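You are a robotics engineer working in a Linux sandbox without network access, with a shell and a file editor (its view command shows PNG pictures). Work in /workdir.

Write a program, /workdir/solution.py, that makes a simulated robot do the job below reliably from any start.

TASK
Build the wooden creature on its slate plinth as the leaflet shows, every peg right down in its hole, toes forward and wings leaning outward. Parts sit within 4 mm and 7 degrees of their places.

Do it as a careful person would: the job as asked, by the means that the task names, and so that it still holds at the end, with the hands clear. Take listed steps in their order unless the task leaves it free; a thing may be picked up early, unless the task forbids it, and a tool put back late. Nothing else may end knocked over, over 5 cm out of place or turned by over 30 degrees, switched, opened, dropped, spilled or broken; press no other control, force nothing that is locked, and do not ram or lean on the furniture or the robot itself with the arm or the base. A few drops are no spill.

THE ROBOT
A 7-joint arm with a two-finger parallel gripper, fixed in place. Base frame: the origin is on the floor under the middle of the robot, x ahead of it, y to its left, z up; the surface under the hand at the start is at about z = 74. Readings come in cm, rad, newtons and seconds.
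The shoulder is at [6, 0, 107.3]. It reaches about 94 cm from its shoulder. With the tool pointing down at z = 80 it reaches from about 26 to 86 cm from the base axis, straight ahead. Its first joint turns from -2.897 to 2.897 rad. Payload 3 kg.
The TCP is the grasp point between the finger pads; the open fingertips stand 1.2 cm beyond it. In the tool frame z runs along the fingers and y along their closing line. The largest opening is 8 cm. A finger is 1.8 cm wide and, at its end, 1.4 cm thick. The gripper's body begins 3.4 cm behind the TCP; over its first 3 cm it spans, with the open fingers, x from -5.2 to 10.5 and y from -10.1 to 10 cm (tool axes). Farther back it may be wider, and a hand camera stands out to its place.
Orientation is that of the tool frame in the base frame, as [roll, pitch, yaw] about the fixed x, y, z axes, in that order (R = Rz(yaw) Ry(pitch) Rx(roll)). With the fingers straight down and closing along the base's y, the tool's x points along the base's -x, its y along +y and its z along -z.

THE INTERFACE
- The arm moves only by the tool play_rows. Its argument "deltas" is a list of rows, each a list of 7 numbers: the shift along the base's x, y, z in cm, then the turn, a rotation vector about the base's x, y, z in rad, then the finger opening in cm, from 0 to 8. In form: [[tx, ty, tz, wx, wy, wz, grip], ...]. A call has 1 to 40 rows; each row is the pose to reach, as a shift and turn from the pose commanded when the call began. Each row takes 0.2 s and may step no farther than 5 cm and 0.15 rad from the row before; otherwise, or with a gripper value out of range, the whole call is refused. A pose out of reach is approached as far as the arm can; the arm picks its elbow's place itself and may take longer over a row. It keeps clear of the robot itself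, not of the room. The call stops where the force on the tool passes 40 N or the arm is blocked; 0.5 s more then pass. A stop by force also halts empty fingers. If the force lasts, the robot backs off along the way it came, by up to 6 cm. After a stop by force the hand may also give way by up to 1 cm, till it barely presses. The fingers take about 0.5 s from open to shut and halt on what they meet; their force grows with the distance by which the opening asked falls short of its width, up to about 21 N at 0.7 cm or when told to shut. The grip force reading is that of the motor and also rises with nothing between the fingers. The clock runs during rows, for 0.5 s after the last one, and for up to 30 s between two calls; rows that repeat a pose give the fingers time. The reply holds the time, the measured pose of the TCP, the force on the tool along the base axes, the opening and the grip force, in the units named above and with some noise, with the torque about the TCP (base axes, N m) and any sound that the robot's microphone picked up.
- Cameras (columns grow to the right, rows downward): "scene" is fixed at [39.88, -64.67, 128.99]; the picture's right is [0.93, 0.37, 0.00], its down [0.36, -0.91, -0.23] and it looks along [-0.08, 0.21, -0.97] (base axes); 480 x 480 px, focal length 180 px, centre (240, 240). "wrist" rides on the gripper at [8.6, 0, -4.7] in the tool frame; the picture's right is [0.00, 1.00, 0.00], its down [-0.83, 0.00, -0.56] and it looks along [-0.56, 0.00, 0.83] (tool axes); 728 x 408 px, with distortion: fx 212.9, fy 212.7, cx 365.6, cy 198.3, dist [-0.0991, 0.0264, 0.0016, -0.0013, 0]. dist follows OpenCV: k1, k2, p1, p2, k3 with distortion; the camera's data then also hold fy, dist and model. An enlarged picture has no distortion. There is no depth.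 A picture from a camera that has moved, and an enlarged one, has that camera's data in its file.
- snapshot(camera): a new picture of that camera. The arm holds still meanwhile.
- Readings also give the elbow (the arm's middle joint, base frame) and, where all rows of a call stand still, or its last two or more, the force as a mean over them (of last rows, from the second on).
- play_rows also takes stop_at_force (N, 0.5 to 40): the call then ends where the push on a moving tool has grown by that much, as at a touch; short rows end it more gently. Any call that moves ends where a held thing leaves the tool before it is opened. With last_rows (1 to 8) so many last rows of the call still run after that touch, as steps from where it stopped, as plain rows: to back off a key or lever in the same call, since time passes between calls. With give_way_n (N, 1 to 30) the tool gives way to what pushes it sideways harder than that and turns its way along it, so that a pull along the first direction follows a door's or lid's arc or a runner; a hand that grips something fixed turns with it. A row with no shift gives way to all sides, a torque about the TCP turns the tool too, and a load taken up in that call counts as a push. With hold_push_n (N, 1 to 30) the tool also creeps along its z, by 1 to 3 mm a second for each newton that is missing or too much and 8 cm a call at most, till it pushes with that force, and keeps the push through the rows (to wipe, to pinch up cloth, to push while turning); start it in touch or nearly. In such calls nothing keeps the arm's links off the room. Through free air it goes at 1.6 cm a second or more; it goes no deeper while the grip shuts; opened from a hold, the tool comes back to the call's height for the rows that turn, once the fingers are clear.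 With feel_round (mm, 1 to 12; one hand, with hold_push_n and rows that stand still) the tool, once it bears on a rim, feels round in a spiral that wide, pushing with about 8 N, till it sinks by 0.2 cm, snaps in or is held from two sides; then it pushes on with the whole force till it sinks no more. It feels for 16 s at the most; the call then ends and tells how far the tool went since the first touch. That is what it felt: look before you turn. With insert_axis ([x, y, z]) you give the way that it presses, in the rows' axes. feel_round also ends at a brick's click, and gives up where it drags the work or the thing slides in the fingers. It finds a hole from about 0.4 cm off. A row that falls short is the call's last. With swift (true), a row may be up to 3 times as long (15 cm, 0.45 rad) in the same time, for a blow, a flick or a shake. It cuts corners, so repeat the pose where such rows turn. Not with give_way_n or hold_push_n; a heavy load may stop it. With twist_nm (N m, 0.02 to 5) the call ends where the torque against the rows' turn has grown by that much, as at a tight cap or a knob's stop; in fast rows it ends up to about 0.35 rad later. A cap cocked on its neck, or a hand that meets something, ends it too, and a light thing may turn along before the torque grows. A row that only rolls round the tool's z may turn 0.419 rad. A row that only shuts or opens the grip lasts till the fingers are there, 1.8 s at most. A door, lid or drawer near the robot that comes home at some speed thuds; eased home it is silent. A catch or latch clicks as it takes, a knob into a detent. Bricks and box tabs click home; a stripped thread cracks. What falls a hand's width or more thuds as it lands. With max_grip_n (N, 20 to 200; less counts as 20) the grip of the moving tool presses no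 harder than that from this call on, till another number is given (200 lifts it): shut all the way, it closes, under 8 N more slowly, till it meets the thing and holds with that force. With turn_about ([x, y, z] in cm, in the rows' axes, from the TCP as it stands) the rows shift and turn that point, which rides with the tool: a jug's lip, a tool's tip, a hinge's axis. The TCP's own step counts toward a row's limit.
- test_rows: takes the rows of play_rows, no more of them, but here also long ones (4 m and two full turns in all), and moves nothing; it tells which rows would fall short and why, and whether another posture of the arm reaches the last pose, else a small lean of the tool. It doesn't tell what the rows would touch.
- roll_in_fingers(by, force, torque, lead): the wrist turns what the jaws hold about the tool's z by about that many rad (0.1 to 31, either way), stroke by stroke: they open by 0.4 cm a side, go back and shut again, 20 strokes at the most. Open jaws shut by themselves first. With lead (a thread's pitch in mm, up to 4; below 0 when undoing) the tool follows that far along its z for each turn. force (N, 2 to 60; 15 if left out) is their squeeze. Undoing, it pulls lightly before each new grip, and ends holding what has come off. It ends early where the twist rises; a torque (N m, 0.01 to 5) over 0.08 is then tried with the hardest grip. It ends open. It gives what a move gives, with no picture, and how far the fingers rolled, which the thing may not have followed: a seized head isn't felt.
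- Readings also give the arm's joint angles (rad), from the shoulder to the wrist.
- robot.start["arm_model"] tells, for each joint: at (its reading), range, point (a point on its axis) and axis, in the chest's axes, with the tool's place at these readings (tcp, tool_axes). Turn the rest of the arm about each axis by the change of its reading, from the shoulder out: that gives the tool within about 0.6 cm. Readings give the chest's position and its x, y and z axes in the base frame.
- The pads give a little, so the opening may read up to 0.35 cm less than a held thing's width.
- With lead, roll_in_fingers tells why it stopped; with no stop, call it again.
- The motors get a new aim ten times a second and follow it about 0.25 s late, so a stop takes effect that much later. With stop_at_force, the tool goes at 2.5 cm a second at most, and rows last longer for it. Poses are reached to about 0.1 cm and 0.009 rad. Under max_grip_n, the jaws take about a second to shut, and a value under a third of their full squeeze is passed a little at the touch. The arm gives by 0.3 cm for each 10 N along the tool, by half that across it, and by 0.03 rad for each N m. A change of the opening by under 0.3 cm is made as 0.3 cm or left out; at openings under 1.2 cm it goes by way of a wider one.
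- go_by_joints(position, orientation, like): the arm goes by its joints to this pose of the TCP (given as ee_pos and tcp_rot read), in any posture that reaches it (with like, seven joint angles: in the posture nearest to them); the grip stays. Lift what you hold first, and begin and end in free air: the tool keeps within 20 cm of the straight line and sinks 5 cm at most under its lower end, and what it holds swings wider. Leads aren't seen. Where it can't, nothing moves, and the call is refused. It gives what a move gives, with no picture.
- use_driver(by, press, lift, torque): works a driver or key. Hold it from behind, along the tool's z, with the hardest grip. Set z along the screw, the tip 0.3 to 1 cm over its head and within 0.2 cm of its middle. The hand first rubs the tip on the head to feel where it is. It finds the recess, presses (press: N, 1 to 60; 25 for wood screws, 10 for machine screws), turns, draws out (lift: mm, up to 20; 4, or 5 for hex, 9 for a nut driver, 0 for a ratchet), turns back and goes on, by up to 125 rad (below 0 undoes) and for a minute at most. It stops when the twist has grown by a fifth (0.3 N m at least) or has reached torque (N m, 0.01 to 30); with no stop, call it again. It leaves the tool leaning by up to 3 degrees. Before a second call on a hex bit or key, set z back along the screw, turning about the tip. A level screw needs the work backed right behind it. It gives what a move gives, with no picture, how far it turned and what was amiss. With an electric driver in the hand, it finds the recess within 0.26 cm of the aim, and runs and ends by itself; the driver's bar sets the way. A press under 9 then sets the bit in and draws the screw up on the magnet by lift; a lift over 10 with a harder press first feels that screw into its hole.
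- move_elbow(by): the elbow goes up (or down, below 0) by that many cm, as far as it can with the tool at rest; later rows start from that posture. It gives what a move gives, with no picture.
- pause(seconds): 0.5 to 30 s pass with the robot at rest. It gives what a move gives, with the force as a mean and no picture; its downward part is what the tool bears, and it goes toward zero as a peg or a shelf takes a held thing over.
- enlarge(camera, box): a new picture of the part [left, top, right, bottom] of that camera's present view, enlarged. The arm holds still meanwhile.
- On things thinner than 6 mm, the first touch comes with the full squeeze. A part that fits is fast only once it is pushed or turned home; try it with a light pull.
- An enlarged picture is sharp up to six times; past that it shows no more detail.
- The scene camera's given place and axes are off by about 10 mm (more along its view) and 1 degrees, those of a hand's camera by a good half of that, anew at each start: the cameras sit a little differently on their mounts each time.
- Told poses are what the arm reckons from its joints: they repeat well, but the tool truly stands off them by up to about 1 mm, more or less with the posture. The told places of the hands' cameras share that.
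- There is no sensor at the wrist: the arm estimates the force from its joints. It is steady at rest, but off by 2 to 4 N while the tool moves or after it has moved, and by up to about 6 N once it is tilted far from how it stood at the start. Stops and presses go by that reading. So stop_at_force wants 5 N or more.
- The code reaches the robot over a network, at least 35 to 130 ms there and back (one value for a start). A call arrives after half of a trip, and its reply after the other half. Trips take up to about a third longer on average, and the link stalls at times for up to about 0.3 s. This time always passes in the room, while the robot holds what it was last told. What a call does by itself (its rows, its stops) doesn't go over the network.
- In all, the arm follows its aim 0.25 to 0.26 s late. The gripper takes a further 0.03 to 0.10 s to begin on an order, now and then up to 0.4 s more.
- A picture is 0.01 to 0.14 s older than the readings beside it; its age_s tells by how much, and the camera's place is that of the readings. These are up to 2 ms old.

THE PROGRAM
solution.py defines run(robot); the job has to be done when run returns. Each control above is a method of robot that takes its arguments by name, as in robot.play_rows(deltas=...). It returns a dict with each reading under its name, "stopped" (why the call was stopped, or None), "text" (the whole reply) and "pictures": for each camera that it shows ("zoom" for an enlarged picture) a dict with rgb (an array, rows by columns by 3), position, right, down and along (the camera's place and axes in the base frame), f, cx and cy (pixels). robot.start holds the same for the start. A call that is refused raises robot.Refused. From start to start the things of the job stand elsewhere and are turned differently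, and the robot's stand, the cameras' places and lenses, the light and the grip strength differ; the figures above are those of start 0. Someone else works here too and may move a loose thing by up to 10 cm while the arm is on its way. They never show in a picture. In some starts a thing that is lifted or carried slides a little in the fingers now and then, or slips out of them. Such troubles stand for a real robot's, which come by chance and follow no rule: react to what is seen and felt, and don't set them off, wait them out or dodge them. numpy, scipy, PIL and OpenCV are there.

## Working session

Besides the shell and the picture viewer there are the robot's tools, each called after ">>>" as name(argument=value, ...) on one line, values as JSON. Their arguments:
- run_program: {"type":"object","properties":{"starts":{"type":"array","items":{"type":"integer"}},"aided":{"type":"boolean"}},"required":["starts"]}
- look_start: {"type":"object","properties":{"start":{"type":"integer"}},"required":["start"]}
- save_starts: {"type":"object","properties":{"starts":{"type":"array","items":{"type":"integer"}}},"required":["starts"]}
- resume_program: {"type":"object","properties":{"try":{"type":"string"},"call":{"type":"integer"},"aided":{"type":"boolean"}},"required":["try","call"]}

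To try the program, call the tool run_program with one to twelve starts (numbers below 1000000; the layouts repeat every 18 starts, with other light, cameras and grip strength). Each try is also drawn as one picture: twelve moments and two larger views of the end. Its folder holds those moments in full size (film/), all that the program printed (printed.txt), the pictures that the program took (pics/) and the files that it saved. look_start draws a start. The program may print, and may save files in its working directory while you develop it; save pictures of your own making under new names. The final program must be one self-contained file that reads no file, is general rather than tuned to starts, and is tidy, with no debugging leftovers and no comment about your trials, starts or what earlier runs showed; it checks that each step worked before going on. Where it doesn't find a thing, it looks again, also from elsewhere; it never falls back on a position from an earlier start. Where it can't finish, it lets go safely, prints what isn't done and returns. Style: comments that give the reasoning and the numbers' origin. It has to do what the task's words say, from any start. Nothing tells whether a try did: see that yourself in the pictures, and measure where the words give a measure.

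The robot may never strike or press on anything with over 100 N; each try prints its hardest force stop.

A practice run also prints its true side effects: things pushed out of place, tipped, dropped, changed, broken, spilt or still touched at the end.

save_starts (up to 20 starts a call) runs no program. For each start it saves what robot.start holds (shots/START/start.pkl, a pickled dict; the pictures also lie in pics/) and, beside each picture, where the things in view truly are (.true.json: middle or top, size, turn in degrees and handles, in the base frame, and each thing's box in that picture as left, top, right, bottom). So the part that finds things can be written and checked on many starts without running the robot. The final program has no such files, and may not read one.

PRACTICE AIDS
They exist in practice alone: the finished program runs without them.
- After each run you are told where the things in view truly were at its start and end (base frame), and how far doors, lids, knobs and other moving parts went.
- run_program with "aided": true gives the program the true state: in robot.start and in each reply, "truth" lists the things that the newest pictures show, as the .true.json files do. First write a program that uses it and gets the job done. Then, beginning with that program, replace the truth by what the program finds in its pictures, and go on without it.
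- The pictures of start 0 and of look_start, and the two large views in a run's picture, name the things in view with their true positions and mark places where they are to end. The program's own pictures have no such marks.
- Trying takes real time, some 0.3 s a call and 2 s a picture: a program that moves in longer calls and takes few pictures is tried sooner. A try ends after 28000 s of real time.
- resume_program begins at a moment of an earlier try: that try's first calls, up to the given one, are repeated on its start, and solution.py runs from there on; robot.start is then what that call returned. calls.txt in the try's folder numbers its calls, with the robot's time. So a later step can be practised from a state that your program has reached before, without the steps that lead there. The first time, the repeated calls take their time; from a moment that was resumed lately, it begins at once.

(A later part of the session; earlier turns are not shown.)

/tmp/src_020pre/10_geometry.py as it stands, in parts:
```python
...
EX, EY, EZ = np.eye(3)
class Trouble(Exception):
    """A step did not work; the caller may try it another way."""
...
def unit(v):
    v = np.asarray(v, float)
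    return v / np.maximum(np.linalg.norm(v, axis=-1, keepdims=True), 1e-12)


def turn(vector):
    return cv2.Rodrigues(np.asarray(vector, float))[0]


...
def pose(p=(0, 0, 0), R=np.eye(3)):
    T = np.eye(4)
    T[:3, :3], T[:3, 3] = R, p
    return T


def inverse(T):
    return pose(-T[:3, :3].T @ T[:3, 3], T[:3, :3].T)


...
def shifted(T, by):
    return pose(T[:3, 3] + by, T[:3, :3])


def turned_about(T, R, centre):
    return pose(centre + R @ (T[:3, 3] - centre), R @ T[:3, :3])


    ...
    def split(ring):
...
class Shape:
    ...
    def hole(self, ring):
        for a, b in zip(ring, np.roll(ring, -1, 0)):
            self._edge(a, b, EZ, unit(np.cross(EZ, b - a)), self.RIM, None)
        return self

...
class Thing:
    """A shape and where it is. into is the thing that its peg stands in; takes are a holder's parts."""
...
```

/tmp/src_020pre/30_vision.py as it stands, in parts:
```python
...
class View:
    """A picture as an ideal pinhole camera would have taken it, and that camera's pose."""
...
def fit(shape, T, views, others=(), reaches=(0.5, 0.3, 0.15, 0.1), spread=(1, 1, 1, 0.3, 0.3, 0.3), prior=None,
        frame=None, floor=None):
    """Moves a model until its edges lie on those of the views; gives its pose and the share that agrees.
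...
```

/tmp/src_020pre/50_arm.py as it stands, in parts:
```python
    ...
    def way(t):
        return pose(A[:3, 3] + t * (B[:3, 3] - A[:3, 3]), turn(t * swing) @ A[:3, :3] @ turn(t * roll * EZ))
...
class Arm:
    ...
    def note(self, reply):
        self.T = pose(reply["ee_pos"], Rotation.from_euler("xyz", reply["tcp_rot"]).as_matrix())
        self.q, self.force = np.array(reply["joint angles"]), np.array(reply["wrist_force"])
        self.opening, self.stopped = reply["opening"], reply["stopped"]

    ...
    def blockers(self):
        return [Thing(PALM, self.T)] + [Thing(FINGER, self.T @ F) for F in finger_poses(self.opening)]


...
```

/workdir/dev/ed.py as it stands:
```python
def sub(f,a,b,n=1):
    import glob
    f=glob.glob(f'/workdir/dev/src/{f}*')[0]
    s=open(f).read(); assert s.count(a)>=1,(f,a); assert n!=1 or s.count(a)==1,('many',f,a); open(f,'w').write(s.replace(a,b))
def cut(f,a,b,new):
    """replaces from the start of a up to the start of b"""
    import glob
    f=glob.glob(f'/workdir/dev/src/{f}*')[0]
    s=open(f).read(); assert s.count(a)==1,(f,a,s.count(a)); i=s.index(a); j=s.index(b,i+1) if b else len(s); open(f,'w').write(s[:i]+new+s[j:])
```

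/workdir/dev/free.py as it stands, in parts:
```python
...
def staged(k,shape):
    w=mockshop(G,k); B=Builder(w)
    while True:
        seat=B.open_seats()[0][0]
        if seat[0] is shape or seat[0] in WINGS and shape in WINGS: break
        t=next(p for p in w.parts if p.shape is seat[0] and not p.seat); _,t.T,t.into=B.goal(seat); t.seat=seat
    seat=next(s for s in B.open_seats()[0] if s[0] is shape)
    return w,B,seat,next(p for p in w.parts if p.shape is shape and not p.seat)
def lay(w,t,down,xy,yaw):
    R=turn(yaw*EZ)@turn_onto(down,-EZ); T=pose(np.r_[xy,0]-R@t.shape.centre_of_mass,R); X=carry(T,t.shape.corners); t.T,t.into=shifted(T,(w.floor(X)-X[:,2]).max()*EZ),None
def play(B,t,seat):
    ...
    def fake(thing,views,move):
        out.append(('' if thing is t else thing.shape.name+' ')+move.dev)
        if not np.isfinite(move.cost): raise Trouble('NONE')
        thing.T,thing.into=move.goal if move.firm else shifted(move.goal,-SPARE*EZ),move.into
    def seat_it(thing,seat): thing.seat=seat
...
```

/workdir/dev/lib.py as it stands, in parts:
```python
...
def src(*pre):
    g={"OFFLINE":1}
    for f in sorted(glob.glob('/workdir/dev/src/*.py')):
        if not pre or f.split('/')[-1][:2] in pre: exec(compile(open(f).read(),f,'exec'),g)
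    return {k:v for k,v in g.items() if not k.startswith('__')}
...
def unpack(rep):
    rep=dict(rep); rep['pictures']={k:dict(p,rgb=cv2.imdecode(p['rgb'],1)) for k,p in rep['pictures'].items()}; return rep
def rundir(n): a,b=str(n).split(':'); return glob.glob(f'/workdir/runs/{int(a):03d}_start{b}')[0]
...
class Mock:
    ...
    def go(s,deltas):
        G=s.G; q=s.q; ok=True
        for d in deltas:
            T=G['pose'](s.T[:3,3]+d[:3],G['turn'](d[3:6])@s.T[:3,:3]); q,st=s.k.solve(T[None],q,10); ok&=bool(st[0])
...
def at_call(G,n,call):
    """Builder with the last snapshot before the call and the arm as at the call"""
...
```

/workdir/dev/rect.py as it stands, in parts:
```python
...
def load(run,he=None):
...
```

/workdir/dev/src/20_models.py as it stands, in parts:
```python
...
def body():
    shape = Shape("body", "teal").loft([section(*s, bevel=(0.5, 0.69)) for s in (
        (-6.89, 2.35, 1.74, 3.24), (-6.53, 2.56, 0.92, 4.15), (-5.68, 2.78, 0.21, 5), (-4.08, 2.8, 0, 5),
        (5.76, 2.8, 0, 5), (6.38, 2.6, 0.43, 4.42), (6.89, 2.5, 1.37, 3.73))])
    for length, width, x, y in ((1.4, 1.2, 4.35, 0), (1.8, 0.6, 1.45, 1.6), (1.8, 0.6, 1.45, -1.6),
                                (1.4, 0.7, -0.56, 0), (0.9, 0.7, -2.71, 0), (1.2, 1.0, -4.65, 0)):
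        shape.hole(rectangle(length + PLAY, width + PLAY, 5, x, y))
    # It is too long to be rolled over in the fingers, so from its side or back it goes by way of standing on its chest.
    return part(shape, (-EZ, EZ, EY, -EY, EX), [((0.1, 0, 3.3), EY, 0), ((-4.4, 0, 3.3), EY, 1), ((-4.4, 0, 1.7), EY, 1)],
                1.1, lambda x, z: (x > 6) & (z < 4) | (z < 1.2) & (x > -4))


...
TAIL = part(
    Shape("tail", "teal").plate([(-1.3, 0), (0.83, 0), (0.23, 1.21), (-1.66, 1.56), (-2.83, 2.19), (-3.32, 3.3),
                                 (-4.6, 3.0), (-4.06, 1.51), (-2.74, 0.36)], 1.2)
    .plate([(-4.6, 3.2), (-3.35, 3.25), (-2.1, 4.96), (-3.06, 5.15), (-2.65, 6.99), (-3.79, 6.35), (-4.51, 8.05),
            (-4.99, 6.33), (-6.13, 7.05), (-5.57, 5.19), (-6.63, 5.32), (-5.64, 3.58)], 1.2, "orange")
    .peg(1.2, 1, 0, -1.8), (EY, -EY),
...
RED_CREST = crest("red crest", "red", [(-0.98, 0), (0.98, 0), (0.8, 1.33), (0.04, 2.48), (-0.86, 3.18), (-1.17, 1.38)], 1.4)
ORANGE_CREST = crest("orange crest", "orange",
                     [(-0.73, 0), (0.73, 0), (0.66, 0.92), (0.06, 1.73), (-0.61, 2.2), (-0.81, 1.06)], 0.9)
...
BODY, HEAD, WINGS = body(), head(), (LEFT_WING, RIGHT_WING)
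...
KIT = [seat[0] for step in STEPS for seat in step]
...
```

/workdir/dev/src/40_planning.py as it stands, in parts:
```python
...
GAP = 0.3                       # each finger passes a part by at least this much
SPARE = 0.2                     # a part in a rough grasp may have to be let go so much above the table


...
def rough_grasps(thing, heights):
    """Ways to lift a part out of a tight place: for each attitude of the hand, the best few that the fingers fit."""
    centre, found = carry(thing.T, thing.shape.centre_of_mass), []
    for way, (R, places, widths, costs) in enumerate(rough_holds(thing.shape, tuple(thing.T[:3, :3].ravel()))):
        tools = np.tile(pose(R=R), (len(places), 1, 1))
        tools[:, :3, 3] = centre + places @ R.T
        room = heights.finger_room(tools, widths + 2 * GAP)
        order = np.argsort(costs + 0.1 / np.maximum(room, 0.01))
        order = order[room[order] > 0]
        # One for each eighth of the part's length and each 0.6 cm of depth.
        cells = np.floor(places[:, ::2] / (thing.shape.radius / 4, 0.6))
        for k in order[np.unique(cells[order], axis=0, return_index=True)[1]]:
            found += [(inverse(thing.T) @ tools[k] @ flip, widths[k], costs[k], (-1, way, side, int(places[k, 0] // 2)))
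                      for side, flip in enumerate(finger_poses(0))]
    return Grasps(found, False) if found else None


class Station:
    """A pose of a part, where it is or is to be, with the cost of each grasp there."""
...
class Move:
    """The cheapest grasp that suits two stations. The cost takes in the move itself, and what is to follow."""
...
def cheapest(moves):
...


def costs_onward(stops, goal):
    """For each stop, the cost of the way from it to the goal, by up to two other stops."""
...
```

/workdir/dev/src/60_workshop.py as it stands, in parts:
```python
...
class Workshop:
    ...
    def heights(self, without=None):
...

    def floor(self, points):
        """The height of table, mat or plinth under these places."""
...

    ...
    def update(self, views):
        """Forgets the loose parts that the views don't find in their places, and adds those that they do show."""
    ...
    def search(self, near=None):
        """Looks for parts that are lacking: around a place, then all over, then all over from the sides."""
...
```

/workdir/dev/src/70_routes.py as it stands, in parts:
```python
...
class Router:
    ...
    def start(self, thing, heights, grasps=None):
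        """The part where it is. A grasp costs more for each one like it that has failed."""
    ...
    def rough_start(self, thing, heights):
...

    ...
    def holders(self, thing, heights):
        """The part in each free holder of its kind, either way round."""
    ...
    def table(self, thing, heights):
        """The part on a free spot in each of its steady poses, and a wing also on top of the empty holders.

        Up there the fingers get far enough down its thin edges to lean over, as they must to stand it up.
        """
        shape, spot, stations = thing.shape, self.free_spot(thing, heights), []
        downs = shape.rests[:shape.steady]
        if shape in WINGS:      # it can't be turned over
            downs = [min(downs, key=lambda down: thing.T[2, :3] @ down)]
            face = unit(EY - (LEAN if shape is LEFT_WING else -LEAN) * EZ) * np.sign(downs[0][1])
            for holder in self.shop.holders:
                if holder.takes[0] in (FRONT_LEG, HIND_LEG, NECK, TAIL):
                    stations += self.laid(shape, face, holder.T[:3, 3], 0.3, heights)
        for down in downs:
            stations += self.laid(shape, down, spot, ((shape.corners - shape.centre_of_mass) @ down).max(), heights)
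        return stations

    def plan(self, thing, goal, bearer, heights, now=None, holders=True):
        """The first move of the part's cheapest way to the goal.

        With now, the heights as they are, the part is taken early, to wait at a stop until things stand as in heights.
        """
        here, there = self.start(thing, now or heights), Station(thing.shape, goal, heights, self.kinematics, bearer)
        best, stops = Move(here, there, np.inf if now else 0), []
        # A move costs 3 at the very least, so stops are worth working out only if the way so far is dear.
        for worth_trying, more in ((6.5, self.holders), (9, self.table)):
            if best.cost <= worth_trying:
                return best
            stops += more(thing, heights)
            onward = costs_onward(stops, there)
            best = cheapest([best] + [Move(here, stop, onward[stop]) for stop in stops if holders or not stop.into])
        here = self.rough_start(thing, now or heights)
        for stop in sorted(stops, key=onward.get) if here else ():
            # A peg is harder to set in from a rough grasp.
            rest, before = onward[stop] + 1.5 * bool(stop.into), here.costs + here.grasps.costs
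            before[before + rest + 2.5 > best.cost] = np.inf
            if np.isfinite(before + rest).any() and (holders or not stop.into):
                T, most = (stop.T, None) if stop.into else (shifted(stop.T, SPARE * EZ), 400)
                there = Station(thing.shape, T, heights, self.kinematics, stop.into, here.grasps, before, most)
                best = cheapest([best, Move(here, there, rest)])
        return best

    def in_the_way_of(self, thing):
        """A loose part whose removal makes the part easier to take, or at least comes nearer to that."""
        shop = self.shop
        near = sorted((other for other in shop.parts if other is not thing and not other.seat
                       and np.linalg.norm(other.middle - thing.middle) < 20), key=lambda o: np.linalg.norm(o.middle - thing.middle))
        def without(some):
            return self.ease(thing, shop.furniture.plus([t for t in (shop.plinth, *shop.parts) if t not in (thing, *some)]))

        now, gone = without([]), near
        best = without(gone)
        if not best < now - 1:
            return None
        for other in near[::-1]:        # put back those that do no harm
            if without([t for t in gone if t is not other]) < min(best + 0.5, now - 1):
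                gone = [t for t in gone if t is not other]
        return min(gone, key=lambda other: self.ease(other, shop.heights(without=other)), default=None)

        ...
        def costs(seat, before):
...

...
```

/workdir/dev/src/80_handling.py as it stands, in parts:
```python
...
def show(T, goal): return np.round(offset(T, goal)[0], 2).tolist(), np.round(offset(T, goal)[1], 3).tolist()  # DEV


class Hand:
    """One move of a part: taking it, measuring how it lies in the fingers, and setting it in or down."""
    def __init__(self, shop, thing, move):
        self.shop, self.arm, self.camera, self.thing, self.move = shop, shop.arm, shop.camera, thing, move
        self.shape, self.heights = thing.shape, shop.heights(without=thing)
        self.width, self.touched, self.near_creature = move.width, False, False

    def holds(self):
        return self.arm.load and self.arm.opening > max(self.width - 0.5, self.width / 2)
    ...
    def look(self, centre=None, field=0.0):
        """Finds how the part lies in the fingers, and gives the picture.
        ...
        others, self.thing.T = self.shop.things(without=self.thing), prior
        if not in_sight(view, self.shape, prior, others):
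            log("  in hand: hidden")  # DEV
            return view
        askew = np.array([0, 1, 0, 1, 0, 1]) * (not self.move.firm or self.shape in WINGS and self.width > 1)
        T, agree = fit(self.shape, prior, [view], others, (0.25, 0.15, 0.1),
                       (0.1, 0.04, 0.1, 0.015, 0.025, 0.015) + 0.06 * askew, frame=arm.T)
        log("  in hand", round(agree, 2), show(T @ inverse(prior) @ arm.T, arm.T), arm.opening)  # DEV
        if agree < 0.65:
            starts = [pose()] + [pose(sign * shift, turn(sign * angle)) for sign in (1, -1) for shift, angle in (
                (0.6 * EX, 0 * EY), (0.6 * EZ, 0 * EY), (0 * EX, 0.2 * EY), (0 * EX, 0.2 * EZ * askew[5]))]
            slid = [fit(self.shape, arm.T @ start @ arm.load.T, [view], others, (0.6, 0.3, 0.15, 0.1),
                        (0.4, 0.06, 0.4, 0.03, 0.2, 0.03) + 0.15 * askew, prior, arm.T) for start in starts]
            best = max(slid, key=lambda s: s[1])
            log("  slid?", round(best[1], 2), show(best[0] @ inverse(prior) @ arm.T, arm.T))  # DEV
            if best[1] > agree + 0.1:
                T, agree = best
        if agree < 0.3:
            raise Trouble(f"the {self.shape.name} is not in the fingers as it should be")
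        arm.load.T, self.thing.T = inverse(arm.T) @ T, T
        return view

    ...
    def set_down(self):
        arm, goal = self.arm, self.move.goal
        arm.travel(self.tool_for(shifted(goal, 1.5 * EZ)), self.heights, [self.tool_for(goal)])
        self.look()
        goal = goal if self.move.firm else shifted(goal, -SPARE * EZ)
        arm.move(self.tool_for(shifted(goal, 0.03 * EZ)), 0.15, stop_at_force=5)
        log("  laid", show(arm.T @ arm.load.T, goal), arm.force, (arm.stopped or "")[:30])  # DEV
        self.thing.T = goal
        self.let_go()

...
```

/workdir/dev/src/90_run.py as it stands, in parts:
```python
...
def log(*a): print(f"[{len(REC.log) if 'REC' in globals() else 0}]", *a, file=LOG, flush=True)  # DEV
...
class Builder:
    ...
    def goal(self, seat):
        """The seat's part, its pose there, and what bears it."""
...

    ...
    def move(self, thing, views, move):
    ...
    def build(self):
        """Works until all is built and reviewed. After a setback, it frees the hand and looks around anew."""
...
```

```bash
cd /workdir/dev; export OMP_NUM_THREADS=1; python - <<'E'
from ed import *
sub('20',''', ((-4.4, 0, 3.3), EY, 1), ((-4.4, 0, 1.7), EY, 1)],
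                1.1,''',''', ((-3.5, 0, 3.3), EY, 0.5)],
                1.1,''')
E
cat > d5.py <<'E'
from free import *
for shape in (RED_CREST,ORANGE_CREST):
    w,B,seat,t=staged(3,shape); lay(w,t,shape.rests[0],(42,-12),0.7); H=w.heights(without=t); R=B.router
    f=R.start(t,H); print(shape.name,'firm',np.isfinite(f.costs).sum(),np.unique(f.grasps.dev_pinches,return_counts=True))
    ok=np.isfinite(f.costs); tl=np.degrees(np.arccos(-f.tools[:,2,2].clip(-1,1)))
    for k in np.flatnonzero(ok)[np.argsort(-tl[ok])][:6]: print('  ',round(tl[k]),f.grasps.poses[k][:3,2],f.grasps.poses[k][:3,3],f.grasps.costs[k].round(2))
    r=R.rough_start(t,H); ok=np.isfinite(r.costs); print('rough',len(ok),ok.sum())
    P=r.grasps.poses; 
    for k in np.flatnonzero(ok)[np.argsort(P[ok,2,2])][:8]: print('  ',P[k,:3,1],P[k,:3,2],P[k,:3,3],r.grasps.widths[k].round(2),r.grasps.costs[k].round(2))
    for s in R.holders(t,H):
        ok=np.isfinite(s.costs)&(s.grasps.dev_pinches==1); print('holder firm p1',ok.sum())
        P=s.grasps.poses
        for k in np.flatnonzero(ok)[np.argsort(-P[ok,2,2])][:4]: print('  ',P[k,:3,2],P[k,:3,3])
E
python d5.py
```

```text
red crest firm 78 (array([0, 1]), array([3906, 4032]))
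   45 [ 0.074  0.707 -0.703] [-0.118 -1.167  0.894] 2.34
   45 [ 0.074  0.707 -0.703] [-0.129 -1.273  1.   ] 2.7
   45 [-0.074  0.707  0.703] [-0.085 -1.273  0.578] 2.7
   45 [-0.074  0.707  0.703] [-0.096 -1.167  0.684] 2.34
   38 [ 0.064  0.793 -0.605] [-0.112 -1.29   0.833] 2.63
   37 [-0.064  0.793  0.605] [-0.103 -1.29   0.745] 2.65
rough 1138 799
   [-0.999  0.     0.045] [-0.033  0.697 -0.717] [ 0.008 -1.185 -0.891] 1.44 2.57
   [-0.999  0.     0.045] [-0.033  0.697 -0.717] [ 0.002 -1.189 -1.174] 1.43 1.25
   [-0.999  0.     0.045] [-0.033  0.697 -0.717] [ 0.015 -1.325 -0.748] 1.44 2.99
   [-0.999  0.     0.045] [-0.033  0.697 -0.717] [-0.041 -1.243  0.032] 2.04 2.47
   [-0.999  0.     0.045] [-0.033  0.697 -0.717] [-0.073 -1.443  0.816] 2.1 2.54
   [-0.999  0.     0.045] [-0.033  0.697 -0.717] [-0.062 -1.234  0.6  ] 2.14 2.02
   [-0.999  0.     0.045] [-0.033  0.697 -0.717] [-0.12  -1.292  1.523] 2.09 2.1
   [-0.999  0.     0.045] [-0.033  0.697 -0.717] [-0.086 -1.23   0.884] 2.21 2.47
holder firm p1 223
   [ 0.074 -0.707 -0.703] [-0.207 -0.106  1.738]
   [ 0.074 -0.707 -0.703] [-0.218  0.     1.844]
   [ 0.074 -0.707 -0.703] [-0.229  0.106  1.949]
   [ 0.074 -0.707 -0.703] [-0.24   0.212  2.055]
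holder firm p1 329
   [ 0.074  0.707 -0.703] [-0.207  0.106  1.738]
   [ 0.074  0.707 -0.703] [-0.218  0.     1.844]
   [ 0.074  0.707 -0.703] [-0.2   -0.177  1.668]
   [ 0.074  0.707 -0.703] [-0.211 -0.283  1.774]
orange crest firm 78 (array([0, 1]), array([4032, 4032]))
   45 [ 0.074  0.707 -0.703] [-0.053 -1.167  0.656] 2.4
   45 [ 0.074  0.707 -0.703] [-0.064 -1.273  0.762] 2.75
   45 [-0.074  0.707  0.703] [-0.019 -1.273  0.34 ] 2.75
   45 [-0.074  0.707  0.703] [-0.031 -1.167  0.445] 2.39
   38 [ 0.064  0.793 -0.605] [-0.046 -1.29   0.595] 2.73
   37 [-0.064  0.793  0.605] [-0.037 -1.29   0.507] 2.65
rough 1098 778
   [-0.999  0.     0.045] [-0.033  0.697 -0.717] [-0.004 -1.179 -1.434] 0.92 1.38
   [-0.999  0.     0.045] [-0.033  0.697 -0.717] [-0.029 -1.359  0.764] 1.59 1.88
   [-0.999  0.     0.045] [-0.033  0.697 -0.717] [-0.028 -1.228  0.054] 1.52 1.44
   [-0.999  0.     0.045] [-0.033  0.697 -0.717] [-0.023 -1.216  0.903] 1.59 1.64
   [-0.999  0.     0.045] [-0.033  0.697 -0.717] [ 0.008 -1.314 -1.008] 0.93 1.78
   [-0.996 -0.    -0.085] [ 0.061  0.697 -0.715] [-0.055 -1.361  0.692] 1.46 1.57
   [-0.996 -0.    -0.085] [ 0.061  0.697 -0.715] [-0.011 -1.386 -1.007] 0.97 2.7
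   [-0.996 -0.    -0.085] [ 0.061  0.697 -0.715] [ 0.009 -1.161 -0.086] 1.46 2.05
holder firm p1 103
   [ 0.04  -0.924 -0.381] [-0.144  0.406  1.525]
   [ 0.04  -0.924 -0.381] [-0.15   0.544  1.583]
   [ 0.04  -0.924 -0.381] [-0.138  0.267  1.468]
   [ 0.04  -0.924 -0.381] [-0.156  0.683  1.64 ]
holder firm p1 150
   [ 0.04   0.924 -0.381] [-0.156 -0.683  1.64 ]
   [ 0.04   0.924 -0.381] [-0.15  -0.544  1.583]
   [ 0.04   0.924 -0.381] [-0.144 -0.406  1.525]
   [ 0.04   0.924 -0.381] [-0.138 -0.267  1.468]
```

```bash
cd /workdir/dev; export OMP_NUM_THREADS=1; cat > /tmp/e4.py <<'E'
import sys; sys.path.insert(0,'/workdir/dev')
from ed import *
sub('40','''SPARE = 0.2                     # a part in a rough grasp may have to be let go so much above the table
''','''

def spare(shape, into):
    """How far above its place a part in a rough grasp may have to be let go. A crest drops the rest of the way into a hole."""
    return 0.2 if not into else 1.0 if shape in (RED_CREST, ORANGE_CREST) else 0.0
''')
sub('70','''                T, most = (stop.T, None) if stop.into else (shifted(stop.T, SPARE * EZ), 400)
                there = Station(thing.shape, T, heights, self.kinematics, stop.into, here.grasps, before, most)
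''','''                there = Station(thing.shape, shifted(stop.T, spare(thing.shape, stop.into) * EZ), heights, self.kinematics,
                                stop.into, here.grasps, before, None if stop.into else 400)
''')
sub('80','''        self.width, self.touched, self.near_creature = move.width, False, False
''','''        self.width, self.touched, self.near_creature = move.width, False, False
        self.spare = 0.0 if move.firm else spare(self.shape, move.into)
''')
sub('80','''        goal = goal if self.move.firm else shifted(goal, -SPARE * EZ)
''','''        goal = shifted(goal, -self.spare * EZ)
''')
s=open('/workdir/dev/free.py').read().replace("shifted(move.goal,-SPARE*EZ)","shifted(move.goal,-spare(thing.shape,move.into)*EZ)"); open('/workdir/dev/free.py','w').write(s)
s=open('/workdir/dev/rt2.py').read().replace("shifted(move.goal,-SPARE*EZ)","shifted(move.goal,-spare(thing.shape,move.into)*EZ)"); open('/workdir/dev/rt2.py','w').write(s)
E
python /tmp/e4.py; python free.py crest
```

```text
red crest [-0.  1.  0.] FAILED inf p0 w0.7 g0.4 t90/0 cinf/0.4 body 7s
red crest [-0. -1. -0.]  11.6 p-1 w1.9 g1.7 t46/47 c0.8/2.0 holder | 3.1 p0 w0.7 g0.3 t0/0 c0.1/0.1 body 4s
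orange crest [ 0.  1. -0.]  12.6 p-1 w1.6 g1.6 t46/44 c1.7/1.9 holder | 3.4 p0 w0.7 g0.5 t0/0 c0.2/0.2 body 4s
orange crest [ 0. -1.  0.]  11.5 p-1 w1.5 g1.9 t23/67 c0.5/1.7 holder | 3.4 p0 w0.7 g0.5 t0/0 c0.2/0.2 body 4s
```

```bash
cd /workdir/dev; export OMP_NUM_THREADS=1; cat > /tmp/e5.py <<'E'
import sys; sys.path.insert(0,'/workdir/dev')
from ed import *
sub('70','''        downs = shape.rests[:shape.steady]
        if shape in WINGS:      # it can't be turned over
            downs = [min(downs, key=lambda down: thing.T[2, :3] @ down)]
''','''        downs = shape.rests[:shape.steady]
        if shape in (*WINGS, RED_CREST, ORANGE_CREST, TAIL):        # these can't be turned over
            downs = [min(downs, key=lambda down: thing.T[2, :3] @ down)]
        if shape in WINGS:
''')
cut('70','''    def plan(self, thing, goal''','    def in_the_way_of','''    def rough_move(self, shape, here, onward, heights, best):
        """The cheapest move by a rough grasp to one of the stops with these onward costs, if it beats the best so far."""
        for stop in sorted(onward, key=onward.get) if here else ():
            rest = onward[stop] + 1.5 * bool(stop.into)     # a peg is harder to set in from a rough grasp
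            before = here.costs + here.grasps.costs
            before[2.5 + before + rest >= best.cost] = np.inf
            if np.isfinite(before).any():
                there = Station(shape, shifted(stop.T, spare(shape, stop.into) * EZ), heights, self.kinematics,
                                stop.into, here.grasps, before, None if stop.into else 400)
                best = cheapest([best, Move(here, there, rest)])
        return best

    def plan(self, thing, goal, bearer, heights, now=None, holders=True):
        """The first move of the part's cheapest way to the goal.

        With now, the heights as they are, the part is taken early, to wait at a stop until things stand as in heights.
        """
        shape, stops = thing.shape, []
        here, there = self.start(thing, now or heights), Station(shape, goal, heights, self.kinematics, bearer)
        best, none = Move(here, there, np.inf if now else 0), Move(here, there, np.inf)
        # A move costs 3 at the very least, so stops are worth working out only if the way so far is dear.
        for worth_trying, more in ((6.5, self.holders), (9, self.table)):
            if best.cost <= worth_trying:
                return best
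            stops += more(thing, heights)
            onward = costs_onward(stops, there)
            first = {stop: cost for stop, cost in onward.items() if holders or not stop.into}
            best = cheapest([best] + [Move(here, stop, cost) for stop, cost in first.items()])
        lying = [stop for stop in stops if not stop.into]
        if lying and not any(np.isfinite(onward[stop]) for stop in lying):      # only rough grasps lead on from the table
            grasps, upright = rough_grasps(Thing(shape, lying[0].T), heights), {stop: onward[stop] for stop in stops if stop.into}
            for stop in lying if grasps else ():
                first[stop] = self.rough_move(shape, self.start(Thing(shape, stop.T), heights, grasps), upright, heights, none).cost
        return self.rough_move(shape, self.rough_start(thing, now or heights), first, heights, best)

''')
E
python /tmp/e5.py; python free.py crest tail
```

```text
red crest [-0.  1.  0.] FAILED inf p0 w0.7 g0.4 t90/0 cinf/0.4 body 10s
red crest [-0. -1. -0.]  11.6 p-1 w1.9 g1.7 t46/47 c0.8/2.0 holder | 3.1 p0 w0.7 g0.3 t0/0 c0.1/0.1 body 8s
orange crest [ 0.  1. -0.]  12.6 p-1 w1.6 g1.6 t46/44 c1.7/1.9 holder | 3.4 p0 w0.7 g0.5 t0/0 c0.2/0.2 body 7s
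orange crest [ 0. -1.  0.]  11.5 p-1 w1.5 g1.9 t23/67 c0.5/1.7 holder | 3.4 p0 w0.7 g0.5 t0/0 c0.2/0.2 body 6s
tail [-0.  1.  0.]  12.9 p-1 w2.2 g1.9 t47/47 c1.6/1.2 holder | 4.2 p0 w1.2 g0.9 t30/30 c0.4/0.4 body 18s
tail [-0. -1. -0.]  11.0 p-1 w4.3 g1.1 t46/49 c0.6/1.0 holder | 4.4 p3 w1.2 g1.8 t0/0 c0.1/0.1 body 18s
```

```bash
cd /workdir/dev; export OMP_NUM_THREADS=1; python - <<'E'
from ed import *
sub('40','''        # One for each eighth of the part's length and each 0.6 cm of depth.
        cells = np.floor(places[:, ::2] / (thing.shape.radius / 4, 0.6))
''','''        cells = np.floor(places[:, ::2] / thing.shape.radius * (4, 9))      # one for each of these is enough
''')
sub('40','else 1.0 if shape in (RED','else 1.2 if shape in (RED')
E
cat > d6.py <<'E'
from free import *
for shape in (RED_CREST,ORANGE_CREST):
  for down in shape.rests:
    for yaw in (0,1.5,3,4.5):
        w,B,seat,t=staged(3,shape); lay(w,t,down,(42,-12),yaw); t0=time.time(); ok,out=play(B,t,seat)
        print(shape.name,down.round(1),yaw,'' if ok else 'FAILED',' | '.join(out),'%.0fs'%(time.time()-t0),flush=True)
E
python d6.py
```

```text
red crest [-0.  1.  0.] 0  12.3 p-1 w2.2 g2.4 t46/45 c1.0/1.9 holder | 3.1 p0 w0.7 g0.3 t0/0 c0.1/0.1 body 9s
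red crest [-0.  1.  0.] 1.5  13.3 p-1 w2.0 g1.6 t46/44 c2.6/2.0 holder | 3.1 p0 w0.7 g0.3 t0/0 c0.1/0.1 body 10s
red crest [-0.  1.  0.] 3  11.7 p-1 w2.0 g1.8 t46/44 c0.9/1.9 holder | 3.1 p0 w0.7 g0.3 t0/0 c0.1/0.1 body 6s
red crest [-0.  1.  0.] 4.5  11.5 p-1 w2.0 g1.6 t46/44 c0.8/2.0 holder | 3.1 p0 w0.7 g0.3 t0/0 c0.1/0.1 body 7s
red crest [-0. -1. -0.] 0  11.8 p-1 w2.0 g2.2 t46/46 c0.9/1.6 holder | 3.1 p0 w0.7 g0.3 t0/0 c0.1/0.1 body 8s
red crest [-0. -1. -0.] 1.5  11.4 p-1 w2.0 g1.7 t46/44 c0.8/1.9 holder | 3.1 p0 w0.7 g0.3 t0/0 c0.1/0.1 body 7s
red crest [-0. -1. -0.] 3  11.3 p-1 w2.0 g1.5 t46/45 c0.9/1.9 holder | 3.1 p0 w0.7 g0.3 t0/0 c0.1/0.1 body 7s
red crest [-0. -1. -0.] 4.5  14.4 p-1 w2.0 g2.6 t46/50 c2.6/2.2 holder | 3.1 p0 w0.7 g0.3 t0/0 c0.1/0.1 body 9s
orange crest [ 0.  1. -0.] 0  10.8 p-1 w1.5 g1.3 t46/44 c1.0/1.1 holder | 3.4 p0 w0.7 g0.5 t0/0 c0.2/0.2 body 7s
orange crest [ 0.  1. -0.] 1.5  11.9 p-1 w1.5 g1.3 t23/67 c1.3/2.0 holder | 3.4 p0 w0.7 g0.5 t0/0 c0.2/0.2 body 5s
orange crest [ 0.  1. -0.] 3  11.0 p-1 w1.5 g1.4 t46/45 c0.9/1.4 holder | 3.4 p0 w0.7 g0.5 t0/0 c0.2/0.2 body 6s
orange crest [ 0.  1. -0.] 4.5  11.1 p-1 w1.5 g0.9 t46/44 c0.8/2.0 holder | 3.4 p0 w0.7 g0.5 t0/0 c0.2/0.2 body 6s
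orange crest [ 0. -1.  0.] 0  10.8 p-1 w1.5 g1.7 t46/46 c0.9/0.9 holder | 3.4 p0 w0.7 g0.5 t0/0 c0.2/0.2 body 7s
orange crest [ 0. -1.  0.] 1.5  10.8 p-1 w1.5 g1.5 t46/44 c0.8/1.1 holder | 3.4 p0 w0.7 g0.5 t0/0 c0.2/0.2 body 6s
orange crest [ 0. -1.  0.] 3  11.1 p-1 w1.5 g1.6 t46/44 c1.0/1.2 holder | 3.4 p0 w0.7 g0.5 t0/0 c0.2/0.2 body 6s
orange crest [ 0. -1.  0.] 4.5  13.5 p-1 w1.6 g2.2 t23/67 c1.8/2.0 holder | 3.4 p0 w0.7 g0.5 t0/0 c0.2/0.2 body 9s
```

```bash
cd /workdir/dev; export OMP_NUM_THREADS=1; cat > ih.py <<'E'
# ih.py RUN:START... : replays the in-hand looks with the present Hand.look
from lib import *
import time
G=src(); G0=G['Builder'].build.__globals__; globals().update(G); S={s.name:s for s in KIT}
class M: pass
for run in sys.argv[1:]:
    GR=pickle.load(open(rundir(run)+'/grasps.pkl','rb')); b=at_call(G,run,GR[0][0]); L=b.arm.robot.log; ST=pickle.load(open(rundir(run)+'/states.pkl','rb'))
    for g in GR:
        k,name,dev,held,T,op,width=g; s=ST[max(c for c in ST if c<k)]; w=b.shop; arm=w.arm
        w.parts=[Thing(S[p[0]],p[1]) for p in s['parts']]; shape=S[name]
        t=min([p for p in w.parts if p.shape is shape] or [None],key=lambda p:np.linalg.norm(p.middle-T[:3,3]) if p else 0)
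        if t is None or op<.3: continue
        h=Hand.__new__(Hand); h.shop,h.arm,h.thing,h.shape,h.width=w,arm,t,shape,op; h.move=M(); h.move.firm='p-1' not in dev; h.move.width=width; arm.load=Thing(shape,held); out=[]
        G0['log']=lambda *a: out.append(' '.join(map(str,a)))
        for j in range(k,len(L)):
            n,kw,r=L[j]
            if isinstance(r,str): break
            if n=='play_rows' and kw['deltas'][-1][6]>0: break
            if n in('play_rows','go_by_joints','move_elbow'): arm.note(r)
            if n=='enlarge':
                h.camera=M(); h.camera.shoot=lambda *a: View(unpack(r)['pictures']['zoom'],s['mount'],s['grey'],arm.blockers()); out.clear()
                try: h.look()
                except Trouble as e: out.append(str(e))
                if len(out)>1: print(run,j,name,dev.split()[1],*out,flush=True)
E
cat > /tmp/e6.py <<'E'
import sys; sys.path.insert(0,'/workdir/dev')
from ed import *
cut('80','''        if agree < 0.65:
            starts''','''        if agree < 0.3:
            raise Trouble(f"the {self.shape.name} is not in the fingers''','''        if agree < 0.9:
            # It may have slid. If so, that will have been mostly down or up, for weight and pushes act that way.
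            closing = arm.T[:3, 1]
            aside = unit(np.cross(closing, -EZ))
            down = np.cross(aside, closing)
            frame = pose(arm.T[:3, 3], np.c_[aside, closing, down])
            starts = [shifted(turned_about(prior, turn(angle * closing), arm.T[:3, 3]), x * aside + z * down) for x, z, angle in (
                (0, 0.4, 0), (0, 0.9, 0), (0, -0.5, 0), (0.5, 0.2, 0), (-0.5, 0.2, 0), (0, 0.2, 0.2), (0, 0.2, -0.2))]
            if agree < 0.5:
                starts += [turned_about(prior, turn(angle * axis), arm.T[:3, 3]) for angle in (0.5, -0.5, 0.25, -0.25) for axis in arm.T[:3, :3].T]
            slid = [fit(self.shape, start, [view], others, (0.5, 0.25, 0.15, 0.1),
                        (0.25, 0.05, 0.8, 0.02, 0.1, 0.02) + 0.15 * askew, prior, frame) for start in starts]
            best = max(slid, key=lambda s: s[1])
            log("  slid?", round(best[1], 2), show(best[0] @ inverse(prior) @ frame, frame), "TAKEN" * (best[1] > agree + 0.08))  # DEV
            if best[1] > agree + 0.08:
                T, agree = best
''')
E
python /tmp/e6.py; (python ih.py 20:20 20:23 20:24 > /tmp/a.txt &  python ih.py 20:25 20:26 20:27 > /tmp/b.txt; wait); cat /tmp/a.txt /tmp/b.txt > /tmp/ab.txt; wc -l /tmp/ab.txt; python - <<'E'
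import re
for l in open('/tmp/ab.txt'):
    m=re.search(r'in hand ([\d.]+).*slid\? ([\d.]+) (\(.*\))',l)
    if not m or float(m[2])-float(m[1])>.045: print(l.split('in hand')[0],m[1],m[2],m[3],'TAKEN' in l) if m else print(l)
E
```

```text
71 /tmp/ab.txt
20:20 419 tail p3    0.88 0.93 ([-0.01, 0.03, 0.02], [0.004, 0.003, 0.009]) False
20:20 553 left wing p3    0.26 1.0 ([-0.05, -0.13, -0.22], [-0.113, 0.003, 0.16]) True
20:20 671 right wing p3    0.89 0.94 ([-0.03, 0.04, -0.06], [-0.004, 0.021, 0.007]) False
20:23 81 front leg p0    0.73 0.83 ([-0.16, 0.05, 0.05], [-0.007, 0.125, 0.011]) True
20:23 87 front leg p0    0.7 0.83 ([-0.02, -0.05, -0.54], [-0.006, -0.138, -0.009]) True
20:23 246 front leg p-1    0.8 0.98 ([-0.05, -0.04, 0.03], [0.003, 0.088, 0.011]) True
20:23 271 front leg p0    0.81 0.93 ([0.04, 0.01, 0.05], [-0.005, 0.001, 0.0]) True
20:25 219 front leg p0    0.66 0.92 ([0.03, 0.01, -0.38], [0.006, -0.045, 0.002]) True
20:25 249 front leg p0    0.87 1.0 ([-0.03, -0.01, -0.36], [-0.004, 0.006, 0.002]) True
20:25 619 neck p0    0.72 0.83 ([-0.0, -0.04, -0.08], [-0.005, 0.008, 0.004]) True
20:25 626 neck p0    0.86 0.96 ([-0.07, -0.05, 0.22], [0.005, -0.053, 0.0]) True
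20:26 115 front leg p0    0.68 0.99 ([-0.19, -0.04, -0.32], [0.007, 0.057, 0.004]) True
20:26 194 front leg p0    0.38 0.97 ([-0.14, -0.03, -0.32], [0.005, -0.023, 0.004]) True
20:26 377 red crest p0    0.64 0.97 ([0.08, -0.0, 0.71], [-0.001, 0.081, 0.003]) True
20:26 469 tail p3    0.81 0.88 ([-0.16, 0.09, 0.11], [0.005, -0.008, 0.0]) False
20:27 138 front leg p0    0.72 0.81 ([-0.07, -0.01, 0.13], [0.005, 0.044, 0.003]) True
20:27 216 front leg p0    0.45 1.0 ([-0.15, -0.02, -0.26], [0.009, -0.008, 0.001]) True
20:27 296 front leg p0    0.83 0.95 ([0.03, 0.02, 0.04], [0.0, 0.029, 0.01]) True
20:27 775 left wing p1    0.77 0.98 ([-0.15, 0.01, 0.95], [0.009, 0.012, 0.002]) True
20:27 798 left wing p1    0.88 0.95 ([0.04, -0.01, -0.17], [0.001, 0.049, -0.006]) False
20:27 1230 right wing p3    0.74 0.81 ([0.0, 0.04, 0.01], [-0.021, 0.016, 0.049]) False
```

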